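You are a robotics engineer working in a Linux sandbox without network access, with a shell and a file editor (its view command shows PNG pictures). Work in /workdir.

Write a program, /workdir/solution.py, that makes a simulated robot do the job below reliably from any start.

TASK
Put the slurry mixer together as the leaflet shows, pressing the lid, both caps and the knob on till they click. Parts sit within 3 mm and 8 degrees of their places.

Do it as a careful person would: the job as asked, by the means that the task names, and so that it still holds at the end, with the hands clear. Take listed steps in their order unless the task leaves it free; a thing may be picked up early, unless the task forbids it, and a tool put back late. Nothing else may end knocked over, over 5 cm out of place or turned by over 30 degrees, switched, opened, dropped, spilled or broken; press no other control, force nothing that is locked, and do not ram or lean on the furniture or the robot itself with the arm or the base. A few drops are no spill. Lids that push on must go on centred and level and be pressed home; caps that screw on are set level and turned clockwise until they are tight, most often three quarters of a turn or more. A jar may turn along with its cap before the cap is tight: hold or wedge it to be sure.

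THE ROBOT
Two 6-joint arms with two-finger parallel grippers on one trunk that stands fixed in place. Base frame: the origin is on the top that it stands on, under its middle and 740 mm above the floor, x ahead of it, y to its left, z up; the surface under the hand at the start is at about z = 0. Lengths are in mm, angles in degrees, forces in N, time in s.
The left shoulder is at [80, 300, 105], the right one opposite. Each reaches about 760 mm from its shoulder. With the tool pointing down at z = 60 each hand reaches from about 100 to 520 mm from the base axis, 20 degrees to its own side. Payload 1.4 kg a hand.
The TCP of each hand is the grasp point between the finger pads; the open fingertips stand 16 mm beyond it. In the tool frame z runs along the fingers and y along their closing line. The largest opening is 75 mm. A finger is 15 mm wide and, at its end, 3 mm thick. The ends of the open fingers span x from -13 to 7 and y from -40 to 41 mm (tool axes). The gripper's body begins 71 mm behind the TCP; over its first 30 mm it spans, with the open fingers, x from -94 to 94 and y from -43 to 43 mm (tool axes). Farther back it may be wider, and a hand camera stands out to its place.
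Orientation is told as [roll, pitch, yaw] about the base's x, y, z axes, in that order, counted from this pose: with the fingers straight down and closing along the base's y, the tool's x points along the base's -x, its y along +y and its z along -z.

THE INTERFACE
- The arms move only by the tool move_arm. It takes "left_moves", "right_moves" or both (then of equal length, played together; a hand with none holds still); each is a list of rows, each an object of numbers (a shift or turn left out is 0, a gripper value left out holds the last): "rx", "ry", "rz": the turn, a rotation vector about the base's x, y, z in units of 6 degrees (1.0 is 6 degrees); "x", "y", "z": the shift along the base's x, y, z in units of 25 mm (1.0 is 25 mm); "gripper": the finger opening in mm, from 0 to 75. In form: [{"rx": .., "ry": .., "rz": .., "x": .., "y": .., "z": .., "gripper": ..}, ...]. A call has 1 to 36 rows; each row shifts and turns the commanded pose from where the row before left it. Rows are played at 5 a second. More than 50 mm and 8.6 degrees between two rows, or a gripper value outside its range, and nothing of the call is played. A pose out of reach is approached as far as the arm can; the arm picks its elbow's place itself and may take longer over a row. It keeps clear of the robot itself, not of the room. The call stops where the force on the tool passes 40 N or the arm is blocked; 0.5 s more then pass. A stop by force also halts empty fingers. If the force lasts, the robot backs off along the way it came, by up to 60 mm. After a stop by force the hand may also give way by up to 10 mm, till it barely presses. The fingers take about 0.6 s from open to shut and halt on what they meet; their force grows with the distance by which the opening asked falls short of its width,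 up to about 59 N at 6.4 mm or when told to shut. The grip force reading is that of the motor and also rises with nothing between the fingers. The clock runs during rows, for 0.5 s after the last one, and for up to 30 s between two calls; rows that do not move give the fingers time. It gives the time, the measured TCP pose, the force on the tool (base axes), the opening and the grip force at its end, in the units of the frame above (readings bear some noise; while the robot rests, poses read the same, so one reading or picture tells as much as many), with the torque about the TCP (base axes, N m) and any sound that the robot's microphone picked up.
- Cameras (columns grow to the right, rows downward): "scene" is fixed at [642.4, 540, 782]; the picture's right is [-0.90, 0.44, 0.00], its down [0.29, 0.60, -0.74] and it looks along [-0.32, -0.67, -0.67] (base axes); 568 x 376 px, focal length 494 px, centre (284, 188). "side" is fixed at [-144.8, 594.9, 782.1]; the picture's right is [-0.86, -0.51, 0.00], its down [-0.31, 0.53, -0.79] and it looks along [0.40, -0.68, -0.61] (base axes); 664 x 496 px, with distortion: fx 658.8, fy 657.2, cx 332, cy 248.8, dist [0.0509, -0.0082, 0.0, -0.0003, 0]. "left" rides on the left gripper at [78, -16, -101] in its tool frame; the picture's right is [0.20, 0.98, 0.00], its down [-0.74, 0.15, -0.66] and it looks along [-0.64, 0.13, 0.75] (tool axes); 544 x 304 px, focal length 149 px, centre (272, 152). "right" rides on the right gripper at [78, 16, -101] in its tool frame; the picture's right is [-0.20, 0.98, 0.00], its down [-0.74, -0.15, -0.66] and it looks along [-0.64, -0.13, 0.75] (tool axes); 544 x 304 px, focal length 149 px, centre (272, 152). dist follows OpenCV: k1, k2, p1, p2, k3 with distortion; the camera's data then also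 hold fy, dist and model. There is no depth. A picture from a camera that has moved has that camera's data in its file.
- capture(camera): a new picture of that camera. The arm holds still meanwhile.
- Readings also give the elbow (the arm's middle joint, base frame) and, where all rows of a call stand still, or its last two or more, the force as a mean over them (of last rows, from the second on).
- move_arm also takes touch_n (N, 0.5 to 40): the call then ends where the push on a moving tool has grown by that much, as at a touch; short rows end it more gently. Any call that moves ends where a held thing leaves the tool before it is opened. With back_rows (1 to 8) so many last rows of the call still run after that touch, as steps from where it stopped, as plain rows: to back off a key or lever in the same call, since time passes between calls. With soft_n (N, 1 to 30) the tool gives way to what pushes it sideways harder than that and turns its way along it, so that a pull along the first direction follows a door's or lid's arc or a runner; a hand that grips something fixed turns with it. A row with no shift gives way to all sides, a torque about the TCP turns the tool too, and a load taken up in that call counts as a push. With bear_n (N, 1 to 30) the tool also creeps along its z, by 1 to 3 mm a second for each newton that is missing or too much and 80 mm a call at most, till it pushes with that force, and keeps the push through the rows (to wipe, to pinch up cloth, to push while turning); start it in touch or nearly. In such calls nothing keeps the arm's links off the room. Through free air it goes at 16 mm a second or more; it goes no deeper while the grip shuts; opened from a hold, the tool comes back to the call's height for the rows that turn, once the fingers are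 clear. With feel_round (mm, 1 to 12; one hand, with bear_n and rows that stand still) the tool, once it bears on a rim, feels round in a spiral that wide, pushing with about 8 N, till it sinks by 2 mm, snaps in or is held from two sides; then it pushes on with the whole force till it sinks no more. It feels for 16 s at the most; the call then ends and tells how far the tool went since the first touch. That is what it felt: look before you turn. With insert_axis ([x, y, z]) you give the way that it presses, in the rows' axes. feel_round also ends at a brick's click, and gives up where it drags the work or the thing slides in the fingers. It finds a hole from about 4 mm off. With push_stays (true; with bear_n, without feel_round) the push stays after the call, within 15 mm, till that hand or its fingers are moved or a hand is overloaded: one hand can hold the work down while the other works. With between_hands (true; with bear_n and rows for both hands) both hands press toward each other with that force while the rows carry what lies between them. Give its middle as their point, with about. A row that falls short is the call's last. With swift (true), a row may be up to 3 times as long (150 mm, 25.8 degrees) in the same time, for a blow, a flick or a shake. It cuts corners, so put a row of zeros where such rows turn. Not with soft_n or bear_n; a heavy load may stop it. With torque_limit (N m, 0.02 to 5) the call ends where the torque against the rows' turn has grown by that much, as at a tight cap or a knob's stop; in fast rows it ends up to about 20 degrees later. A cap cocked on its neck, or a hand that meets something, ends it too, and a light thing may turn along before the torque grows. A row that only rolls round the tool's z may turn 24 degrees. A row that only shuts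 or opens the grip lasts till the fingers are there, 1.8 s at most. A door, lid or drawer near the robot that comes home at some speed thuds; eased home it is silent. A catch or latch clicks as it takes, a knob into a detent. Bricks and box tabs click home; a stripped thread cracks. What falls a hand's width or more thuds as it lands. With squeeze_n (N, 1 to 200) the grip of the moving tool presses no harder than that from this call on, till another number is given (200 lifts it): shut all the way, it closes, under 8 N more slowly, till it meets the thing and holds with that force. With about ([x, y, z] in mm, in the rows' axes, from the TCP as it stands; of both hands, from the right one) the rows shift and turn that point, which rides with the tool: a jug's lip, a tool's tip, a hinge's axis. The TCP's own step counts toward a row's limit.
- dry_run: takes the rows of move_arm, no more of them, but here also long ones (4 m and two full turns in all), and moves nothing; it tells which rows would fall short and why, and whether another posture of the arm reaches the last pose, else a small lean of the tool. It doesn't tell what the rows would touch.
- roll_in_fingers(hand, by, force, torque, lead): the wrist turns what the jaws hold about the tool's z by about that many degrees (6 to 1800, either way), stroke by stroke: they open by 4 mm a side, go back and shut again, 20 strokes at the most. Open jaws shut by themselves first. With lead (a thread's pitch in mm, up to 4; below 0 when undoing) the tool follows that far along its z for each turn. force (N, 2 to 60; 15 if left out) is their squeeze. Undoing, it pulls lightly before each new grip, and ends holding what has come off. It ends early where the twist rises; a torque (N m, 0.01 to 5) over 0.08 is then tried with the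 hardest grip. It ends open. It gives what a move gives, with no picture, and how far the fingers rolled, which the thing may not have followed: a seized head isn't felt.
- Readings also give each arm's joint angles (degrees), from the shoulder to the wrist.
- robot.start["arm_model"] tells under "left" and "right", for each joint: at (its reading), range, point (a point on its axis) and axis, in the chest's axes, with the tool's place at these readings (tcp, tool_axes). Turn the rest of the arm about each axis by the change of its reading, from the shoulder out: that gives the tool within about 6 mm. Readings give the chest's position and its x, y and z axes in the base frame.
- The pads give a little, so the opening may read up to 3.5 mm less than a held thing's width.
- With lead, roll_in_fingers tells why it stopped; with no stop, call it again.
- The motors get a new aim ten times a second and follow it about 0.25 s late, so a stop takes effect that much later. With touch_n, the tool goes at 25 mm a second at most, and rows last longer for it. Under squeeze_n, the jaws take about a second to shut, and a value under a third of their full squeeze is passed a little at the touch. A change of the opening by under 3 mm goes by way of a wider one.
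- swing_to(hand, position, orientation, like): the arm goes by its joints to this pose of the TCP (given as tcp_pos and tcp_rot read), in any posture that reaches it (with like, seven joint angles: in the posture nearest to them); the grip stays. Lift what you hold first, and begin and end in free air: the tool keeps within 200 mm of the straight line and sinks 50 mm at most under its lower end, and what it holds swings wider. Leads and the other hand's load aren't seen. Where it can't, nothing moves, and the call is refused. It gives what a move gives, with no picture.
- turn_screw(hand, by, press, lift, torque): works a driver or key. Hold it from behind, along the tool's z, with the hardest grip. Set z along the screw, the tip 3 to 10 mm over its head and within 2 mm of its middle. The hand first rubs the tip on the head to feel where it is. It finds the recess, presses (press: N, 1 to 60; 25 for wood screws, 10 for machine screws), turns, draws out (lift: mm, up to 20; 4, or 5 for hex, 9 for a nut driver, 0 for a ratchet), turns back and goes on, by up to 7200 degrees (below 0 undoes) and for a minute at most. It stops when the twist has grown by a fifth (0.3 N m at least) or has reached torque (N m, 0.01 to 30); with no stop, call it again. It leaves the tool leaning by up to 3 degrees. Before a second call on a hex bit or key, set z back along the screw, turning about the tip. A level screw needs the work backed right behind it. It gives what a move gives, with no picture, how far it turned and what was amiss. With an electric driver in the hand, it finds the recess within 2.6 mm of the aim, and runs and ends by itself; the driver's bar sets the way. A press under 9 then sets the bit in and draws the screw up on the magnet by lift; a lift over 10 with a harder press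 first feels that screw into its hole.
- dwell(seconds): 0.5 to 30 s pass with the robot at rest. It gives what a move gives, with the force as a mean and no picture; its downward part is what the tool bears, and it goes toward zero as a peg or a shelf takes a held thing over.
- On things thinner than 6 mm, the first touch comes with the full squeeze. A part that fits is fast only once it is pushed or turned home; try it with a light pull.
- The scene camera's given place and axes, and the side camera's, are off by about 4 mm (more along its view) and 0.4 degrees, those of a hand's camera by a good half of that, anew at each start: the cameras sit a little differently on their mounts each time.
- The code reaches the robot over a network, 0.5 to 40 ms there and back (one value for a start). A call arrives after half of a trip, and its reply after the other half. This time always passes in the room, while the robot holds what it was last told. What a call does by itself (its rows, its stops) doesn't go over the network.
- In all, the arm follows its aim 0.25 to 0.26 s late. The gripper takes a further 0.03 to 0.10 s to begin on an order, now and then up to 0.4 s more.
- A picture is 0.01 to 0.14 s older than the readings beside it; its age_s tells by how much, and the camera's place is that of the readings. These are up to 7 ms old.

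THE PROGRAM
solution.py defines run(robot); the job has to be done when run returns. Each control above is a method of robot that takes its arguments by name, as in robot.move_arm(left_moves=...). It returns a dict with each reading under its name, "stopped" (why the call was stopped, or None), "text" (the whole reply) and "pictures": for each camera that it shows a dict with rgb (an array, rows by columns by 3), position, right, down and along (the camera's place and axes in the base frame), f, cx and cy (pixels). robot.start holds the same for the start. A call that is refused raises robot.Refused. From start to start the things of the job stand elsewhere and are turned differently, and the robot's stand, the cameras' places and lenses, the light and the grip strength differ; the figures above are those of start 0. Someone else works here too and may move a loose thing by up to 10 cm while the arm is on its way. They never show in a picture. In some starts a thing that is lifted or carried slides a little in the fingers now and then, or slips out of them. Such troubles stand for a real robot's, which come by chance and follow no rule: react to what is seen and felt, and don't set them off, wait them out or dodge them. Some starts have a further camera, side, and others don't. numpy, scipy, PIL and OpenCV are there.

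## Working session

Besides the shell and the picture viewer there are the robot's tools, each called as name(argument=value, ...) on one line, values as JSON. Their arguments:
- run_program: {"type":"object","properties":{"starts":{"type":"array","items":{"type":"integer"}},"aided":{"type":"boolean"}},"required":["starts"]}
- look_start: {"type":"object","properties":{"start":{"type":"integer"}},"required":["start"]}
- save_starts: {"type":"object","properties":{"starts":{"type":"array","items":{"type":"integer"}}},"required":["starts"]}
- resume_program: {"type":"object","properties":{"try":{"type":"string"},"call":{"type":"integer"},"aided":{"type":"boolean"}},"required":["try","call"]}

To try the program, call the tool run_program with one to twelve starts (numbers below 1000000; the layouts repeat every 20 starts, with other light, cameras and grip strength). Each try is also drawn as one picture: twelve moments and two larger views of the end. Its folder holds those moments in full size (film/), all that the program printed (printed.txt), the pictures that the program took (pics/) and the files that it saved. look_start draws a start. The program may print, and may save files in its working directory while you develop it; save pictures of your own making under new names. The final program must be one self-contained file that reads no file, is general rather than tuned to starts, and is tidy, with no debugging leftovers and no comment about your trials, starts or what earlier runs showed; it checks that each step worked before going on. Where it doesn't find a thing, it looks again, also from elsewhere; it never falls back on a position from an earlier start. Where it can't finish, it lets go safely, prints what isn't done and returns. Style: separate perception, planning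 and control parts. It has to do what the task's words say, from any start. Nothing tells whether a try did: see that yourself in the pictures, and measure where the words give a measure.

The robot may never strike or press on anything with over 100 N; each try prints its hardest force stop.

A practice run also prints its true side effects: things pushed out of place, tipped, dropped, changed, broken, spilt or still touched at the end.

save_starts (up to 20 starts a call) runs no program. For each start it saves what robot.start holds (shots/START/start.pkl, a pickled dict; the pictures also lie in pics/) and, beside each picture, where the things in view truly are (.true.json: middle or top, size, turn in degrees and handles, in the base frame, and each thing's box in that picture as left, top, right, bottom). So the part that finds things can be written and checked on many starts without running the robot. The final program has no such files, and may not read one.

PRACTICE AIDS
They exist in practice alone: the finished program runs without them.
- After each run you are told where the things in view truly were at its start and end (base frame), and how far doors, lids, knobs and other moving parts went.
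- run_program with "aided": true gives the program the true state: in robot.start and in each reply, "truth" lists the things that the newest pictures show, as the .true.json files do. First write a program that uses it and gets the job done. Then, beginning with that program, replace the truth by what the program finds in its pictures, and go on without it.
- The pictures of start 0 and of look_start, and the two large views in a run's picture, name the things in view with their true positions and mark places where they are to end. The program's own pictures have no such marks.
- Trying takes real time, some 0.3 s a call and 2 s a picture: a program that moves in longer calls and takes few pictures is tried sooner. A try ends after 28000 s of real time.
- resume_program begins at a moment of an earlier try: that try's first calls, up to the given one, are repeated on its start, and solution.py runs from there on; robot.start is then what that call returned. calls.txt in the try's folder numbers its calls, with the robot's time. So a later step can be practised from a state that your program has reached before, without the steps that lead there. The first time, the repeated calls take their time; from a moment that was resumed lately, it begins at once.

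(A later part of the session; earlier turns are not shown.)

run_program(starts=[0,3,7,9,10,13], aided=true)

```text
start 0: the program ran to its end; ended at 3059 s after 1187 calls; force stops 0; side effects: none; picture: runs/025_start0/film.png
truly, at the start (base frame, mm): mixer jug middle [241.0, -196.0, 55.0], turned -107.0 degrees; square shaft middle [465.0, 19.0, 81.0], turned -84.0 degrees; wire beater middle [136.0, -25.0, 15.0], turned -157.0 degrees; beater spacer middle [467.0, 116.0, 6.0], turned 41.0 degrees; wire beater middle [367.0, 26.0, 15.0], turned -46.0 degrees; shaft bush middle [455.0, -137.0, 12.0], turned 134.0 degrees; mixer crank middle [376.0, -103.0, 12.0], turned 79.0 degrees; mixer lid middle [398.0, -235.0, 13.0], turned -73.0 degrees; shaft cap middle [497.0, -213.0, 8.0], turned -129.0 degrees; crank knob middle [235.0, -33.0, 14.0], turned -84.0 degrees; spout cap middle [491.0, -321.0, 8.0], turned 17.0 degrees; broccoli crown middle [386.0, 279.0, 29.0], turned -146.0 degrees; broccoli crown middle [386.0, 207.0, 29.0], turned -99.0 degrees; pineapple chunk middle [312.0, 279.0, 18.0], turned -177.0 degrees; pineapple chunk middle [313.0, 206.0, 18.0], turned -130.0 degrees; vegetable board middle [314.0, 207.0, 5.0], turned -90.0 degrees
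truly, at the end (base frame, mm): mixer jug middle [241.0, -196.0, 55.0], turned -107.0 degrees; wire beater middle [247.0, -176.0, 44.0], turned 168.0 degrees; beater spacer middle [247.0, -176.0, 65.0], turned -102.0 degrees; wire beater middle [247.0, -176.0, 85.0], turned -102.0 degrees; shaft bush middle [247.0, -177.0, 126.0], turned 165.0 degrees; mixer crank middle [244.0, -196.0, 150.0], turned -102.0 degrees; mixer lid middle [247.0, -177.0, 115.0], turned -107.0 degrees; shaft cap middle [248.0, -177.0, 158.0], turned -120.0 degrees; crank knob middle [172.0, -45.0, 11.0], turned 158.0 degrees; spout cap middle [214.0, -167.0, 123.0], turned 22.0 degrees; pineapple chunk middle [312.0, 279.0, 18.0], turned -177.0 degrees; broccoli crown middle [386.0, 279.0, 29.0], turned -146.0 degrees; mushroom cap middle [242.0, 279.0, 21.0], turned 121.0 degrees; pineapple chunk middle [313.0, 206.0, 18.0], turned -130.0 degrees; broccoli crown middle [386.0, 207.0, 29.0], turned -99.0 degrees; mushroom cap middle [242.0, 207.0, 21.0], turned 168.0 degrees
Setback with the spacer: TEST DROP
Setback with the spout cap: TEST DROP
Setback with the bush: TEST DROP
Setback with the shaft cap: TEST DROP
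Setback with the knob: it is not where it was
Setback with the knob: TEST DROP
Setback with the knob: the way is out of the arm's reach
Setback with the knob: the way is out of the arm's reach
Setback with the knob: the way is out of the arm's reach
Stopped: the knob could not be put in its place. Not put on: knob

start 3: the program ran to its end; ended at 1321 s after 514 calls; force stops 0; side effects: none; picture: runs/025_start3/film.png
truly, at the start (base frame, mm): mixer jug middle [360.0, -135.0, 55.0], turned -90.0 degrees; square shaft middle [479.0, -51.0, 81.0], turned -89.0 degrees; wire beater middle [205.0, -5.0, 15.0], turned -66.0 degrees; beater spacer middle [196.0, -137.0, 6.0], turned 168.0 degrees; wire beater middle [378.0, 33.0, 15.0], turned -77.0 degrees; shaft bush middle [167.0, -236.0, 12.0], turned -55.0 degrees; mixer crank middle [261.0, -121.0, 12.0], turned -163.0 degrees; mixer lid middle [348.0, -284.0, 13.0], turned -7.0 degrees; shaft cap middle [484.0, -202.0, 8.0], turned 123.0 degrees; crank knob middle [85.0, -134.0, 14.0], turned -43.0 degrees; spout cap middle [219.0, -222.0, 8.0], turned -74.0 degrees; broccoli crown middle [386.0, 279.0, 29.0], turned -146.0 degrees; broccoli crown middle [386.0, 207.0, 29.0], turned -99.0 degrees; pineapple chunk middle [312.0, 279.0, 18.0], turned -177.0 degrees; pineapple chunk middle [313.0, 206.0, 18.0], turned -130.0 degrees; vegetable board middle [314.0, 207.0, 5.0], turned -90.0 degrees
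truly, at the end (base frame, mm): mixer jug middle [360.0, -135.0, 55.0], turned -90.0 degrees; square shaft middle [360.0, -115.0, 83.0], turned -89.0 degrees; wire beater middle [360.0, -115.0, 43.0], turned -86.0 degrees; beater spacer middle [360.0, -115.0, 65.0], turned -177.0 degrees; wire beater middle [360.0, -114.0, 85.0], turned -89.0 degrees; shaft bush middle [165.0, -213.0, 13.0], turned -140.0 degrees; mixer crank middle [261.0, -121.0, 12.0], turned -163.0 degrees; mixer lid middle [360.0, -115.0, 115.0], turned -89.0 degrees; shaft cap middle [484.0, -202.0, 8.0], turned 123.0 degrees; crank knob middle [85.0, -134.0, 14.0], turned -43.0 degrees; spout cap middle [326.0, -115.0, 123.0], turned 46.0 degrees; pineapple chunk middle [312.0, 279.0, 18.0], turned -177.0 degrees; mushroom cap middle [242.0, 279.0, 21.0], turned 121.0 degrees; pineapple chunk middle [313.0, 206.0, 18.0], turned -130.0 degrees; broccoli crown middle [386.0, 207.0, 29.0], turned -99.0 degrees; vegetable board middle [314.0, 207.0, 5.0], turned -90.0 degrees
Setback with the spacer: TEST DROP
Setback with the spout cap: TEST DROP
Setback with the bush: TEST DROP
Setback with the bush: there is no way to grasp it
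Setback with the bush: there is no way to grasp it
Setback with the bush: there is no way to grasp it
Setback with the bush: there is no way to grasp it
Setback with the bush: there is no way to grasp it
Setback with the bush: there is no way to grasp it
Setback with the bush: there is no way to grasp it
Setback with the bush: there is no way to grasp it
Setback with the bush: there is no way to grasp it
Setback with the bush: there is no way to grasp it
Setback with the bush: there is no way to grasp it
Setback with the bush: there is no way to grasp it
Setback with the bush: there is no way to grasp it
Stopped: the bush could not be put in its place. Not put on: bush, crank, shaft cap, knob

start 7: the program ran to its end; ended at 1705 s after 679 calls; force stops 0; side effects: none; picture: runs/025_start7/film.png
truly, at the start (base frame, mm): mixer jug middle [348.0, -127.0, 55.0], turned -160.0 degrees; square shaft middle [461.0, -2.0, 81.0], turned -67.0 degrees; wire beater middle [187.0, 29.0, 15.0], turned 172.0 degrees; beater spacer middle [205.0, -310.0, 6.0], turned 176.0 degrees; wire beater middle [324.0, 19.0, 15.0], turned 61.0 degrees; shaft bush middle [154.0, -318.0, 12.0], turned 97.0 degrees; mixer crank middle [146.0, -69.0, 12.0], turned 56.0 degrees; mixer lid middle [326.0, -287.0, 13.0], turned -132.0 degrees; shaft cap middle [214.0, -94.0, 8.0], turned -87.0 degrees; crank knob middle [181.0, -144.0, 14.0], turned -143.0 degrees; spout cap middle [80.0, -181.0, 8.0], turned 8.0 degrees; broccoli crown middle [386.0, 279.0, 29.0], turned -146.0 degrees; broccoli crown middle [386.0, 207.0, 29.0], turned -99.0 degrees; pineapple chunk middle [312.0, 279.0, 18.0], turned -177.0 degrees; pineapple chunk middle [313.0, 206.0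, 18.0], turned -130.0 degrees; vegetable board middle [314.0, 207.0, 5.0], turned -90.0 degrees
truly, at the end (base frame, mm): mixer jug middle [348.0, -127.0, 55.0], turned -160.0 degrees; square shaft middle [366.0, -120.0, 83.0], turned -68.0 degrees; wire beater middle [367.0, -120.0, 43.0], turned -157.0 degrees; beater spacer middle [367.0, -120.0, 65.0], turned -69.0 degrees; wire beater middle [367.0, -120.0, 85.0], turned 112.0 degrees; shaft bush middle [154.0, -318.0, 12.0], turned 97.0 degrees; mixer crank middle [146.0, -69.0, 12.0], turned 56.0 degrees; mixer lid middle [366.0, -120.0, 115.0], turned -159.0 degrees; shaft cap middle [214.0, -94.0, 8.0], turned -87.0 degrees; crank knob middle [181.0, -144.0, 14.0], turned -143.0 degrees; spout cap middle [244.0, -15.0, 8.0], turned -78.0 degrees; pineapple chunk middle [312.0, 279.0, 18.0], turned -177.0 degrees; broccoli crown middle [386.0, 279.0, 29.0], turned -146.0 degrees; mushroom cap middle [242.0, 279.0, 21.0], turned 121.0 degrees; pineapple chunk middle [313.0, 206.0, 18.0], turned -130.0 degrees; broccoli crown middle [386.0, 207.0, 29.0], turned -99.0 degrees
Setback with the spacer: TEST DROP
Setback with the spout cap: TEST DROP
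Setback with the spout cap: the way is out of the arm's reach
Setback with the spout cap: the way is out of the arm's reach
Setback with the spout cap: the way is out of the arm's reach
Setback with the spout cap: the way is out of the arm's reach
Setback with the spout cap: the way is out of the arm's reach
Setback with the spout cap: the way is out of the arm's reach
Stopped: the spout cap could not be put in its place. Not put on: spout cap, bush, crank, shaft cap, knob

start 9: the program ran to its end; ended at 2113 s after 846 calls; force stops 0; side effects: none; picture: runs/025_start9/film.png
truly, at the start (base frame, mm): mixer jug middle [334.0, -122.0, 55.0], turned -92.0 degrees; square shaft middle [466.0, 0.0, 81.0], turned -90.0 degrees; wire beater middle [242.0, 41.0, 15.0], turned -101.0 degrees; beater spacer middle [258.0, -162.0, 6.0], turned -22.0 degrees; wire beater middle [368.0, 31.0, 15.0], turned -66.0 degrees; shaft bush middle [194.0, -311.0, 12.0], turned -42.0 degrees; mixer crank middle [436.0, -140.0, 12.0], turned 55.0 degrees; mixer lid middle [387.0, -300.0, 13.0], turned 43.0 degrees; shaft cap middle [141.0, -47.0, 8.0], turned 113.0 degrees; crank knob middle [176.0, -97.0, 14.0], turned 123.0 degrees; spout cap middle [125.0, -213.0, 8.0], turned 95.0 degrees; broccoli crown middle [386.0, 279.0, 29.0], turned -146.0 degrees; broccoli crown middle [386.0, 207.0, 29.0], turned -99.0 degrees; pineapple chunk middle [312.0, 279.0, 18.0], turned -177.0 degrees; pineapple chunk middle [313.0, 206.0, 18.0], turned -130.0 degrees; vegetable board middle [314.0, 207.0, 5.0], turned -90.0 degrees
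truly, at the end (base frame, mm): mixer jug middle [334.0, -122.0, 55.0], turned -91.0 degrees; square shaft middle [335.0, -102.0, 83.0], turned -91.0 degrees; wire beater middle [336.0, -102.0, 43.0], turned -91.0 degrees; beater spacer middle [335.0, -102.0, 65.0], turned 0.0 degrees; wire beater middle [335.0, -103.0, 85.0], turned -2.0 degrees; shaft bush middle [194.0, -311.0, 12.0], turned -42.0 degrees; mixer crank middle [436.0, -140.0, 12.0], turned 55.0 degrees; mixer lid middle [335.0, -103.0, 115.0], turned -92.0 degrees; shaft cap middle [141.0, -47.0, 8.0], turned 113.0 degrees; crank knob middle [176.0, -97.0, 14.0], turned 123.0 degrees; spout cap middle [229.0, -87.0, 10.0], turned 172.0 degrees; pineapple chunk middle [312.0, 279.0, 18.0], turned -177.0 degrees; broccoli crown middle [386.0, 279.0, 29.0], turned -146.0 degrees; mushroom cap middle [242.0, 279.0, 21.0], turned 121.0 degrees; pineapple chunk middle [313.0, 206.0, 18.0], turned -130.0 degrees; broccoli crown middle [386.0, 207.0, 29.0], turned -99.0 degrees
Setback with the spacer: TEST DROP
Setback with the lid: stopped in row 9 (right hand): the held thing left the tool; the commanded pose is now the measured one
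Setback with the spout cap: TEST DROP
Setback with the spout cap: it is not where it was
Setback with the spout cap: the way is out of the arm's reach
Setback with the spout cap: it does not go on
solution.py:1771: RuntimeWarning: invalid value encountered in arcsin
  _note('grasp', part.kind.name, float(move.score), move.final, 'tilt', round(-np.degrees(np.arcsin(move.hold[2, 0]))), way[-1].round(), arm.joints_for(move.place @ move.hold).round())
CRASH ValueError('cannot convert float NaN to integer')

start 10: the program ran to its end; ended at 2237 s after 958 calls; force stops 0; side effects: none; picture: runs/025_start10/film.png
truly, at the start (base frame, mm): mixer jug middle [301.0, -112.0, 55.0], turned -87.0 degrees; square shaft middle [451.0, -9.0, 81.0], turned -70.0 degrees; wire beater middle [110.0, -101.0, 15.0], turned -13.0 degrees; beater spacer middle [388.0, -174.0, 6.0], turned 179.0 degrees; wire beater middle [264.0, 25.0, 15.0], turned 114.0 degrees; shaft bush middle [185.0, -131.0, 12.0], turned 177.0 degrees; mixer crank middle [280.0, -300.0, 12.0], turned 128.0 degrees; mixer lid middle [395.0, -291.0, 13.0], turned -114.0 degrees; shaft cap middle [196.0, -175.0, 8.0], turned 12.0 degrees; crank knob middle [212.0, -231.0, 14.0], turned -120.0 degrees; spout cap middle [219.0, -59.0, 8.0], turned -36.0 degrees; broccoli crown middle [386.0, 279.0, 29.0], turned -146.0 degrees; broccoli crown middle [386.0, 207.0, 29.0], turned -99.0 degrees; pineapple chunk middle [312.0, 279.0, 18.0], turned -177.0 degrees; pineapple chunk middle [313.0, 206.0, 18.0], turned -130.0 degrees; vegetable board middle [314.0, 207.0, 5.0], turned -90.0 degrees
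truly, at the end (base frame, mm): mixer jug middle [302.0, -113.0, 55.0], turned -87.0 degrees; square shaft middle [301.0, -92.0, 83.0], turned -85.0 degrees; wire beater middle [302.0, -92.0, 43.0], turned -85.0 degrees; beater spacer middle [302.0, -92.0, 65.0], turned -175.0 degrees; wire beater middle [302.0, -92.0, 85.0], turned 99.0 degrees; shaft bush middle [301.0, -92.0, 126.0], turned -174.0 degrees; mixer crank middle [303.0, -112.0, 150.0], turned -85.0 degrees; mixer lid middle [301.0, -93.0, 115.0], turned -87.0 degrees; shaft cap middle [302.0, -92.0, 158.0], turned 31.0 degrees; crank knob middle [189.0, -229.0, 11.0], turned -97.0 degrees; spout cap middle [267.0, -95.0, 123.0], turned 30.0 degrees; pineapple chunk middle [312.0, 279.0, 18.0], turned -177.0 degrees; broccoli crown middle [386.0, 279.0, 29.0], turned -146.0 degrees; mushroom cap middle [242.0, 279.0, 21.0], turned 121.0 degrees; pineapple chunk middle [313.0, 206.0, 18.0], turned -130.0 degrees; broccoli crown middle [386.0, 207.0, 29.0], turned -99.0 degrees
Setback with the spacer: TEST DROP
Setback with the lid: it is not where it was
Setback with the spout cap: TEST DROP
Setback with the spout cap: the way is out of the arm's reach
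Setback with the spout cap: it does not go on
Setback with the spout cap: it does not go on
Setback with the spout cap: it does not go on
Setback with the spout cap: it does not go on
Setback with the bush: TEST DROP
Setback with the shaft cap: TEST DROP
Setback with the knob: TEST DROP
solution.py:1771: RuntimeWarning: invalid value encountered in arcsin
  _note('grasp', part.kind.name, float(move.score), move.final, 'tilt', round(-np.degrees(np.arcsin(move.hold[2, 0]))), way[-1].round(), arm.joints_for(move.place @ move.hold).round())
CRASH ValueError('cannot convert float NaN to integer')

start 13: the program ran to its end; ended at 1598 s after 600 calls; force stops 0; side effects: none; picture: runs/025_start13/film.png
truly, at the start (base frame, mm): mixer jug middle [337.0, -138.0, 55.0], turned -90.0 degrees; square shaft middle [466.0, 32.0, 81.0], turned -93.0 degrees; wire beater middle [262.0, 11.0, 15.0], turned -99.0 degrees; beater spacer middle [220.0, -194.0, 6.0], turned 60.0 degrees; wire beater middle [373.0, 6.0, 15.0], turned -77.0 degrees; shaft bush middle [188.0, 41.0, 12.0], turned 171.0 degrees; mixer crank middle [303.0, -261.0, 12.0], turned 114.0 degrees; mixer lid middle [458.0, -259.0, 13.0], turned -98.0 degrees; shaft cap middle [432.0, -123.0, 8.0], turned -46.0 degrees; crank knob middle [204.0, -104.0, 14.0], turned 52.0 degrees; spout cap middle [157.0, -64.0, 8.0], turned 36.0 degrees; broccoli crown middle [386.0, 279.0, 29.0], turned -146.0 degrees; broccoli crown middle [386.0, 207.0, 29.0], turned -99.0 degrees; pineapple chunk middle [312.0, 279.0, 18.0], turned -177.0 degrees; pineapple chunk middle [313.0, 206.0, 18.0], turned -130.0 degrees; vegetable board middle [314.0, 207.0, 5.0], turned -90.0 degrees
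truly, at the end (base frame, mm): mixer jug middle [337.0, -138.0, 55.0], turned -89.0 degrees; square shaft middle [337.0, -118.0, 83.0], turned -93.0 degrees; wire beater middle [337.0, -118.0, 43.0], turned -91.0 degrees; beater spacer middle [338.0, -118.0, 65.0], turned 87.0 degrees; wire beater middle [337.0, -118.0, 85.0], turned -93.0 degrees; shaft bush middle [184.0, -10.0, 12.0], turned -165.0 degrees; mixer crank middle [303.0, -261.0, 12.0], turned 114.0 degrees; mixer lid middle [337.0, -118.0, 115.0], turned -89.0 degrees; shaft cap middle [432.0, -123.0, 8.0], turned -46.0 degrees; crank knob middle [204.0, -104.0, 14.0], turned 52.0 degrees; spout cap middle [303.0, -119.0, 123.0], turned 18.0 degrees; pineapple chunk middle [312.0, 279.0, 18.0], turned -177.0 degrees; broccoli crown middle [386.0, 279.0, 29.0], turned -146.0 degrees; mushroom cap middle [242.0, 279.0, 21.0], turned 121.0 degrees; pineapple chunk middle [313.0, 206.0, 18.0], turned -130.0 degrees; broccoli crown middle [386.0, 207.0, 29.0], turned -99.0 degrees
Setback with the spacer: TEST DROP
Setback with the spout cap: TEST DROP
Setback with the bush: TEST DROP
Setback with the bush: there is no way to grasp it
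Setback with the bush: there is no way to grasp it
Setback with the bush: there is no way to grasp it
Setback with the bush: there is no way to grasp it
Setback with the bush: there is no way to grasp it
Setback with the bush: there is no way to grasp it
Setback with the bush: there is no way to grasp it
Setback with the bush: there is no way to grasp it
Setback with the bush: there is no way to grasp it
Setback with the bush: there is no way to grasp it
Setback with the bush: there is no way to grasp it
Setback with the bush: the way is out of the arm's reach
Stopped: the bush could not be put in its place. Not put on: bush, crank, shaft cap, knob
```

```bash
cd /workdir && for r in 0 7; do echo == $r; grep -E "refind|SETBACK|grasp|ends|no way" runs/025_start$r/notes.txt | sed 's/array//g; s/  */ /g' | awk '/TEST DROP/{f=1} f' | cut -c1-150; done
```

```text
== 0
133 SETBACK TEST DROP
165 refind spacer 0.64 (([443.58, 87.14, -0. ]), 0) [([445.0, 87.0, 6.0], -114.0, 180, [0.0, 12.0])]
165 grasp spacer 20.12 True tilt 30 [ 49. 48. 63. 42. 107. 30.] [ 34. -31. 139. 41. 91. -1.]
203 grasp beater 21.84 True tilt 25 [ 44. 28. 91. 40. 75. -35.] [ 34. -26. 129. 51. 91. 0.]
238 grasp lid 40.88 True tilt 25 [ 5. 11. 113. 43. 68. -62.] [ 34. -26. 123. 57. 90. -2.]
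285 grasp spout cap 41.28 True tilt 25 [ -3. 23. 103. 28. 90. -3.] [ 47. -29. 124. 61. 101. 24.]
297 SETBACK TEST DROP
329 ends 0.13524882 0.10
329 refind spout cap 0.73 (([ 457.31, -318.93, 15. ]), 180) [([460.0, -319.0, 8.0], 156.0, 180, [0.0, 15.0])]
329 grasp spout cap 99.56 False tilt -45 [ -1. 6. 134. -6. 96. 4.] [24. 32. 99. 64. 65. 57.]
379 ends 0.28199643 0.099321455
379 refind spout cap 0.69 (([299.82, -84.06, 10.78]), 90) [([296.0, -80.0, 11.0], 52.0, 90, [-2.0, 23.0])]
379 grasp spout cap 94.86 False tilt -45 [ 61. 21. 109. 59. 135. 105.] [24. 32. 99. 64. 65. 57.]
424 ends 0.02764153 0.10
424 refind spout cap 0.74 (([292.86, -78.56, -0. ]), 0) [([295.0, -79.0, 8.0], -22.0, 0, [0.0, 15.0])]
424 grasp spout cap 38.07 True tilt 20 [ 48. 13. 113. 48. 110. 77.] [ 44. -24. 120. 64. 99. 22.]
456 grasp bush 36.93 True tilt 25 [ 26. 23. 99. 36. 104. 31.] [ 34. -25. 120. 59. 90. -1.]
469 SETBACK TEST DROP
500 refind bush 0.60 (([ 452.4 , -135.61, 0. ]), 0) [([455.0, -137.0, 12.0], 134.0, 0, [0.0, 24.0])]
500 grasp bush 36.59 True tilt 25 [ 25. 22. 100. 32. 97. 13.] [ 30. -24. 118. 62. 80. -25.]
547 grasp crank 26.43 False tilt 15 [ 34. 26. 94. 55. 76. -75.] [ 77. 8. 117. 56. 105. 99.]
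565 grasp crank 49.08 True tilt 30 [ 75. -12. 140. 20. 91. 0.] [ 26. -35. 121. 63. 92. 1.]
599 grasp shaft cap 39.42 True tilt 25 [11. 26. 98. 30. 89. -4.] [ 34. -24. 114. 64. 91. 1.]
611 SETBACK TEST DROP
643 ends 0.07498622 0.10
643 refind shaft cap 0.79 (([ 486.52, -212.15, -0. ]), 0) [([489.0, -212.0, 8.0], -130.0, 0, [0.0, 15.0])]
643 grasp shaft cap 38.60 True tilt 20 [ 12. 29. 92. 38. 87. -11.] [ 34. -19. 109. 69. 91. 1.]
687 grasp knob 45.24 True tilt 25 [ 57. -1. 129. 26. 89. -2.] [ 25. -30. 116. 68. 89. -3.]
690 SETBACK it is not where it was
723 refind knob 0.80 (([325.29, -22.52, -0. ]), 0) [([328.0, -24.0, 14.0], -84.0, 0, [0.0, 28.0])]
723 grasp knob 44.87 True tilt 25 [ 47. 14. 113. 27. 91. 2.] [ 25. -30. 116. 68. 90. -2.]
735 SETBACK TEST DROP
766 ends 0.10498807 0.1349502
766 refind knob 0.68 (([278.93, -70.8 , 11.03]), 90) [([273.0, -81.0, 11.0], -44.0, 90, [-4.0, 27.0])]
766 grasp knob 8.02 False tilt -90 [ 47. 19. 106. 54. 91. 0.] [ 44. 16. 111. 53. 91. 51.]
812 ends 0.077120624 0.13884816
812 refind knob 0.67 (([268.81, -75.37, 11.03]), 90) [([259.0, -75.0, 11.0], -96.0, 90, [-4.0, 27.0])]
812 grasp knob 95.42 False tilt -45 [ 69. 1. 134. 29. 133. 69.] [58. 47. 73. 89. 88. 4.]
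824 SETBACK the way is out of the arm's reach
861 ends 0.2611641 0.10
861 refind knob 0.66 (([130.32, -19.63, 28. ]), 180) [([132.0, -21.0, 14.0], -54.0, 180, [0.0, 28.0])]
861 grasp knob 97.98 False tilt -45 [ 81. -19. 154. -1. 100. 10.] [61. 46. 75. 87. 90. 0.]
873 SETBACK the way is out of the arm's reach
910 ends 0.2636317 0.10
910 refind knob 0.65 (([130.68, -14.27, 28. ]), 180) [([133.0, -16.0, 14.0], -54.0, 180, [0.0, 28.0])]
910 grasp knob 99.53 False tilt -45 [ 74. -18. 154. -2. 84. -6.] [61. 46. 75. 87. 90. 0.]
922 SETBACK the way is out of the arm's reach
959 ends 0.2560635 0.10
959 refind knob 0.69 (([134.81, -3.68, 28. ]), 180) [([137.0, -5.0, 14.0], -53.0, 180, [0.0, 28.0])]
959 grasp knob 98.88 False tilt -45 [ 80. -15. 152. -3. 99. 9.] [ 85. 22. 113. 57. 117. -63.]
1006 ends 0.09991786 0.14035474
1006 refind knob 0.68 (([206.47, -59.41, 11.03]), 90) [([198.0, -54.0, 11.0], 61.0, 90, [-3.0, 26.0])]
1006 grasp knob 21.51 False tilt -65 [ 70. 9. 118. 55. 115. 99.] [ 68. -7. 136. 24. 90. -0.]
1051 ends 0.13750972 0.11658637
1051 refind knob 0.70 (([167.76, -49.54, 11.03]), 90) [([175.0, -36.0, 11.0], 158.0, 90, [-2.0, 24.0])]
1051 grasp knob 24.95 False tilt 90 [ 68. 18. 107. 53. 90. -1.] [ 68. 16. 110. 53. 90. -0.]
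1097 ends 0.09360151 0.19564009
1097 refind knob 0.67 (([164.42, -58.16, 11.03]), 90) [([172.0, -46.0, 11.0], 157.0, 90, [-3.0, 24.0])]
1097 grasp knob 24.92 False tilt 65 [ 67. -7. 136. 24. 91. 1.] [ 68. -7. 136. 24. 90. -0.]
1142 ends 0.10603486 0.15351574
1142 refind knob 0.68 (([166.07, -58.28, 11.03]), 90) [([173.0, -46.0, 11.0], 157.0, 90, [-3.0, 24.0])]
1142 grasp knob 24.94 False tilt 65 [ 67. -6. 136. 24. 90. -2.] [ 68. -7. 136. 24. 90. -0.]
1187 ends 0.09930076 0.16695079
1187 refind knob 0.67 (([164.88, -57.62, 11.03]), 90) [([172.0, -45.0, 11.0], 158.0, 90, [-3.0, 24.0])]
== 7
137 SETBACK TEST DROP
168 refind spacer 0.67 (([ 208.11, -298.24, 0. ]), 0) [([216.0, -296.0, 6.0], 177.0, 0, [0.0, 12.0])]
168 grasp spacer 18.83 True tilt 20 [ 9. -29. 149. 55. 108. 78.] [ 30. 8. 106. 44. 83. -16.]
201 grasp beater 20.38 True tilt 25 [ 53. 18. 104. 32. 97. 20.] [ 35. 6. 102. 51. 105. 40.]
236 grasp lid 41.66 True tilt 25 [ -4. -10. 135. 37. 70. -49.] [ 32. 2. 100. 50. 93. 11.]
282 grasp spout cap 33.45 True tilt 10 [ 82. -37. 152. 53. 93. 27.] [ 37. 18. 80. 72. 81. -43.]
285 no way right [ 82. -30. 137. 61. 93. 28.]
285 grasp spout cap 30.66 True tilt -10 [ 72. -12. 142. 57. 85. 18.] [ 47. 16. 85. 75. 98. -93.]
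300 SETBACK TEST DROP
331 ends 0.102539286 0.116816655
331 refind spout cap 0.73 (([ 74.62, -161.33, 10.78]), 90) [([84.0, -157.0, 11.0], -36.0, 90, [-4.0, 25.0])]
331 grasp spout cap 96.18 False tilt 60 [ 70. 15. 124. 67. 80. 12.] [ 61. -14. 151. -4. 93. 5.]
376 ends 0.12744153 0.10
376 refind spout cap 0.77 (([229.54, -33.51, 15. ]), 180) [([230.0, -31.0, 8.0], -80.0, 180, [0.0, 15.0])]
376 grasp spout cap 98.53 False tilt -45 [ 67. -12. 149. -1. 108. 21.] [57. 52. 64. 91. 86. 2.]
388 SETBACK the way is out of the arm's reach
427 ends 0.1367789 0.10
427 refind spout cap 0.77 (([231.67, -30.87, 15. ]), 180) [([233.0, -29.0, 8.0], -80.0, 180, [0.0, 15.0])]
427 grasp spout cap 97.39 False tilt -45 [ 46. -7. 144. 5. 58. -35.] [57. 52. 64. 91. 86. 2.]
439 SETBACK the way is out of the arm's reach
479 ends 0.13624458 0.10
479 refind spout cap 0.77 (([235.08, -29.95, 15. ]), 180) [([235.0, -28.0, 8.0], -76.0, 180, [0.0, 15.0])]
479 grasp spout cap 99.75 False tilt -45 [ 60. -12. 150. -5. 93. 5.] [57. 52. 64. 91. 86. 2.]
491 SETBACK the way is out of the arm's reach
528 ends 0.14010155 0.10
528 refind spout cap 0.77 (([237.61, -27.17, 15. ]), 180) [([238.0, -25.0, 8.0], -77.0, 180, [0.0, 15.0])]
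528 grasp spout cap 99.76 False tilt -45 [ 60. -11. 149. -5. 92. 4.] [57. 52. 64. 91. 86. 2.]
540 SETBACK the way is out of the arm's reach
578 ends 0.13481785 0.10
578 refind spout cap 0.75 (([238.97, -23.68, 15. ]), 180) [([239.0, -21.0, 8.0], -80.0, 180, [0.0, 15.0])]
578 grasp spout cap 97.38 False tilt -45 [ 46. -4. 142. 5. 58. -35.] [57. 52. 64. 91. 86. 2.]
592 SETBACK the way is out of the arm's reach
629 ends 0.13685954 0.10
629 refind spout cap 0.77 (([241.08, -20.02, 15. ]), 180) [([241.0, -18.0, 8.0], -78.0, 180, [0.0, 15.0])]
629 grasp spout cap 96.94 False tilt -45 [ 63. -9. 147. -5. 100. 12.] [57. 52. 64. 91. 86. 2.]
641 SETBACK the way is out of the arm's reach
679 ends 0.13445522 0.10
679 refind spout cap 0.74 (([243.49, -17.89, 15. ]), 180) [([244.0, -15.0, 8.0], -78.0, 180, [0.0, 15.0])]
```

```bash
cd /workdir && for r in 3 13; do echo == $r; grep -E "refind|SETBACK|grasp|ends|no way" runs/025_start$r/notes.txt | sed 's/array//g; s/  */ /g' | awk '/grasp bush/{f=1} f' | cut -c1-150 | uniq | head -12; done;  for r in 9 10; do echo == $r; grep -E "refind|SETBACK|grasp|ends|no way" runs/025_start$r/notes.txt | sed 's/array//g; s/  */ /g' | awk '/grasp spout/{f=1} f' | cut -c1-150 | uniq | head -70; done
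```

```text
== 3
352 grasp bush 29.23 True tilt 20 [ 22. -32. 147. 69. 72. -100.] [ 34. 10. 88. 65. 102. 32.]
363 SETBACK TEST DROP
394 refind bush 0.41 (([ 171.99, -207.05, 12.74]), 90) [([165.0, -213.0, 13.0], -140.0, 93, [0.0, 25.0])]
394 SETBACK there is no way to grasp it
395 SETBACK there is no way to grasp it
423 refind bush 0.43 (([ 171.9 , -207.03, 12.74]), 90) [([165.0, -213.0, 13.0], -140.0, 93, [0.0, 25.0])]
423 SETBACK there is no way to grasp it
424 SETBACK there is no way to grasp it
425 SETBACK there is no way to grasp it
453 refind bush 0.40 (([ 171.93, -207.03, 12.74]), 90) [([165.0, -213.0, 13.0], -140.0, 93, [0.0, 25.0])]
453 SETBACK there is no way to grasp it
454 SETBACK there is no way to grasp it
== 13
350 grasp bush 36.23 True tilt 25 [ 69. 9. 117. 29. 89. 2.] [ 29. 3. 98. 61. 72. -40.]
361 SETBACK TEST DROP
392 refind bush 0.38 (([215.22, 213.18, 12.74]), 90) [([185.0, -13.0, 12.0], -166.0, 180, [0.0, 24.0])]
392 SETBACK there is no way to grasp it
393 SETBACK there is no way to grasp it
421 refind bush 0.39 (([213.8 , 204.05, 12.74]), 90) [([185.0, -13.0, 12.0], -166.0, 180, [0.0, 24.0])]
421 SETBACK there is no way to grasp it
422 SETBACK there is no way to grasp it
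423 SETBACK there is no way to grasp it
451 refind bush 0.40 (([215.71, 209.71, 12.74]), 90) [([185.0, -13.0, 12.0], -166.0, 180, [0.0, 24.0])]
451 SETBACK there is no way to grasp it
452 SETBACK there is no way to grasp it
== 9
336 grasp spout cap 30.79 True tilt 10 [ 46. -37. 153. 58. 95. 29.] [37. 10. 91. 73. 95. 29.]
339 no way right [ 47. -28. 138. 65. 95. 30.]
339 grasp spout cap 29.87 True tilt -15 [ 28. -10. 143. 62. 83. 25.] [ 53. 5. 101. 74. 104. -105.]
352 SETBACK TEST DROP
383 ends 0.26156563 0.10
383 refind spout cap 0.75 (([ 135.99, -186.25, 15. ]), 180) [([128.0, -186.0, 8.0], 86.0, 180, [0.0, 15.0])]
383 grasp spout cap 97.33 False tilt 30 [ 5. -9. 151. 59. 66. 52.] [ 40. -14. 151. 7. 66. -28.]
430 ends 0.102399655 0.3272378
430 refind spout cap 0.80 (([237.07, -76.58, 10.78]), 90) [([232.0, -71.0, 11.0], 167.0, 90, [-2.0, 23.0])]
430 grasp spout cap 24.51 False tilt 90 [ 55. 18. 108. 57. 90. -24.] [ 55. 16. 111. 56. 90. -36.]
475 ends 0.2704319 0.11202877
475 refind spout cap 0.80 (([236.45, -86.53, 10.78]), 90) [([229.0, -81.0, 11.0], 179.0, 90, [-2.0, 23.0])]
475 grasp spout cap 22.14 False tilt 65 [ 46. -2. 131. 35. 73. -44.] [ 46. -4. 134. 32. 76. -36.]
521 ends 0.12724365 0.32532394
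521 refind spout cap 0.77 (([236.22, -89.6 , 10.78]), 90) [([229.0, -83.0, 10.0], 172.0, 90, [-3.0, 23.0])]
521 grasp spout cap 23.17 False tilt 65 [ 46. -3. 133. 33. 75. -39.] [ 46. -4. 134. 32. 76. -36.]
567 ends 0.11980065 0.2427246
567 refind spout cap 0.78 (([234.79, -92.42, 10.78]), 90) [([228.0, -86.0, 10.0], 172.0, 90, [-3.0, 23.0])]
567 grasp spout cap 24.37 False tilt 90 [ 54. 15. 112. 56. 90. -31.] [ 54. 15. 112. 56. 90. -30.]
570 SETBACK it is not where it was
602 ends 0.14345321 0.17107429
602 refind spout cap 0.63 (([279.01, -35.22, 10.78]), 90) [([265.0, -38.0, 11.0], -82.0, 90, [-4.0, 25.0])]
602 grasp spout cap 91.20 False tilt -45 [ 63. 1. 136. 14. 124. 41.] [53. 48. 73. 92. 90. -2.]
614 SETBACK the way is out of the arm's reach
666 SETBACK it does not go on
708 ends 0.23833221 0.10
708 refind spout cap 0.76 (([ 330.11, -218.61, 15. ]), 180) [([322.0, -221.0, 8.0], 95.0, 180, [0.0, 15.0])]
708 grasp spout cap 95.36 False tilt 30 [ -8. -0. 142. 33. 62. 105.] [ 54. -19. 155. 1. 91. -1.]
754 ends 0.10428932 0.2950852
754 refind spout cap 0.73 (([232.84, -75.01, 10.78]), 90) [([230.0, -71.0, 10.0], 142.0, 90, [-3.0, 23.0])]
754 grasp spout cap 17.06 False tilt 90 [ 52. 19. 106. 57. 90. -2.] [ 54. 15. 112. 56. 90. -30.]
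800 ends 0.12566365 0.25369278
800 refind spout cap 0.79 (([236.55, -92.94, 10.78]), 90) [([230.0, -86.0, 10.0], 172.0, 90, [-3.0, 23.0])]
800 grasp spout cap 24.23 False tilt 90 [ 54. 15. 112. 56. 90. -31.] [ 54. 15. 112. 56. 90. -30.]
846 ends 0.10826249 0.26778698
846 refind spout cap 0.78 (([235.48, -93.49, 10.78]), 90) [([229.0, -87.0, 10.0], 172.0, 90, [-3.0, 23.0])]
 _note('grasp', part.kind.name, float(move.score), move.final, 'tilt', round(-np.degrees(np.arcsin(move.hold[2, 0]))), way[-1].round(), arm.joints_for
== 10
300 grasp spout cap 36.71 True tilt 45 [ 71. -16. 151. 10. 118. 38.] [ 46. -30. 134. 30. 91. 4.]
313 SETBACK TEST DROP
344 ends 0.1272132 0.10
344 refind spout cap 0.78 (([236.52, -21.06, 15. ]), 180) [([235.0, -21.0, 8.0], -11.0, 180, [0.0, 15.0])]
344 grasp spout cap 94.33 False tilt -45 [ 70. -5. 142. 7. 118. 37.] [63. 40. 86. 83. 85. 1.]
391 ends 0.11040612 0.13276246
391 refind spout cap 0.73 (([165.7 , -62.3 , 10.78]), 90) [([169.0, -57.0, 11.0], -29.0, 90, [-3.0, 24.0])]
391 grasp spout cap 24.84 False tilt 65 [ 66. -12. 140. 25. 88. 3.] [ 61. -5. 135. 24. 87. 0.]
436 ends 0.22483562 0.16466731
436 refind spout cap 0.70 (([203.06, -35.59, 10.78]), 90) [([198.0, -43.0, 10.0], -29.0, 90, [-3.0, 23.0])]
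436 grasp spout cap 99.71 False tilt -45 [ 61. -21. 156. -1. 86. -1.] [63. 43. 81. 85. 86. 0.]
448 SETBACK the way is out of the arm's reach
491 SETBACK it does not go on
544 SETBACK it does not go on
589 SETBACK it does not go on
638 SETBACK it does not go on
716 grasp bush 37.05 True tilt 25 [ 57. -28. 147. 37. 96. 20.] [ 39. -5. 105. 54. 84. -6.]
727 SETBACK TEST DROP
758 refind bush 0.64 (([ 185.54, -131.12, 0. ]), 0) [([186.0, -132.0, 12.0], 178.0, 0, [0.0, 24.0])]
758 grasp bush 36.59 True tilt 25 [ 57. -27. 147. 37. 97. 24.] [ 40. -5. 105. 54. 88. 1.]
800 grasp crank 43.35 True tilt 25 [ 15. -14. 139. 54. 113. 89.] [ 28. -6. 101. 65. 69. -43.]
837 grasp shaft cap 38.26 True tilt 25 [ 49. -34. 152. 39. 100. 31.] [40. -5. 99. 59. 89. 4.]
849 SETBACK TEST DROP
880 ends 0.077300906 0.10
880 refind shaft cap 0.75 (([ 193.43, -172.93, 0. ]), 0) [([195.0, -174.0, 8.0], 12.0, 0, [0.0, 15.0])]
880 grasp shaft cap 38.27 True tilt 25 [ 49. -33. 152. 38. 100. 31.] [ 40. -5. 100. 59. 89. 4.]
914 grasp knob 43.56 True tilt 25 [ 32. -40. 153. 46. 103. 36.] [ 33. -10. 104. 59. 87. 0.]
927 SETBACK TEST DROP
958 ends 0.09998195 0.109737106
958 refind knob 0.58 (([ 199.34, -230.48, 11.03]), 90) [([189.0, -229.0, 11.0], -97.0, 90, [-3.0, 25.0])]
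 _note('grasp', part.kind.name, float(move.score), move.final, 'tilt', round(-np.degrees(np.arcsin(move.hold[2, 0]))), way[-1].round(), arm.joints_for
```

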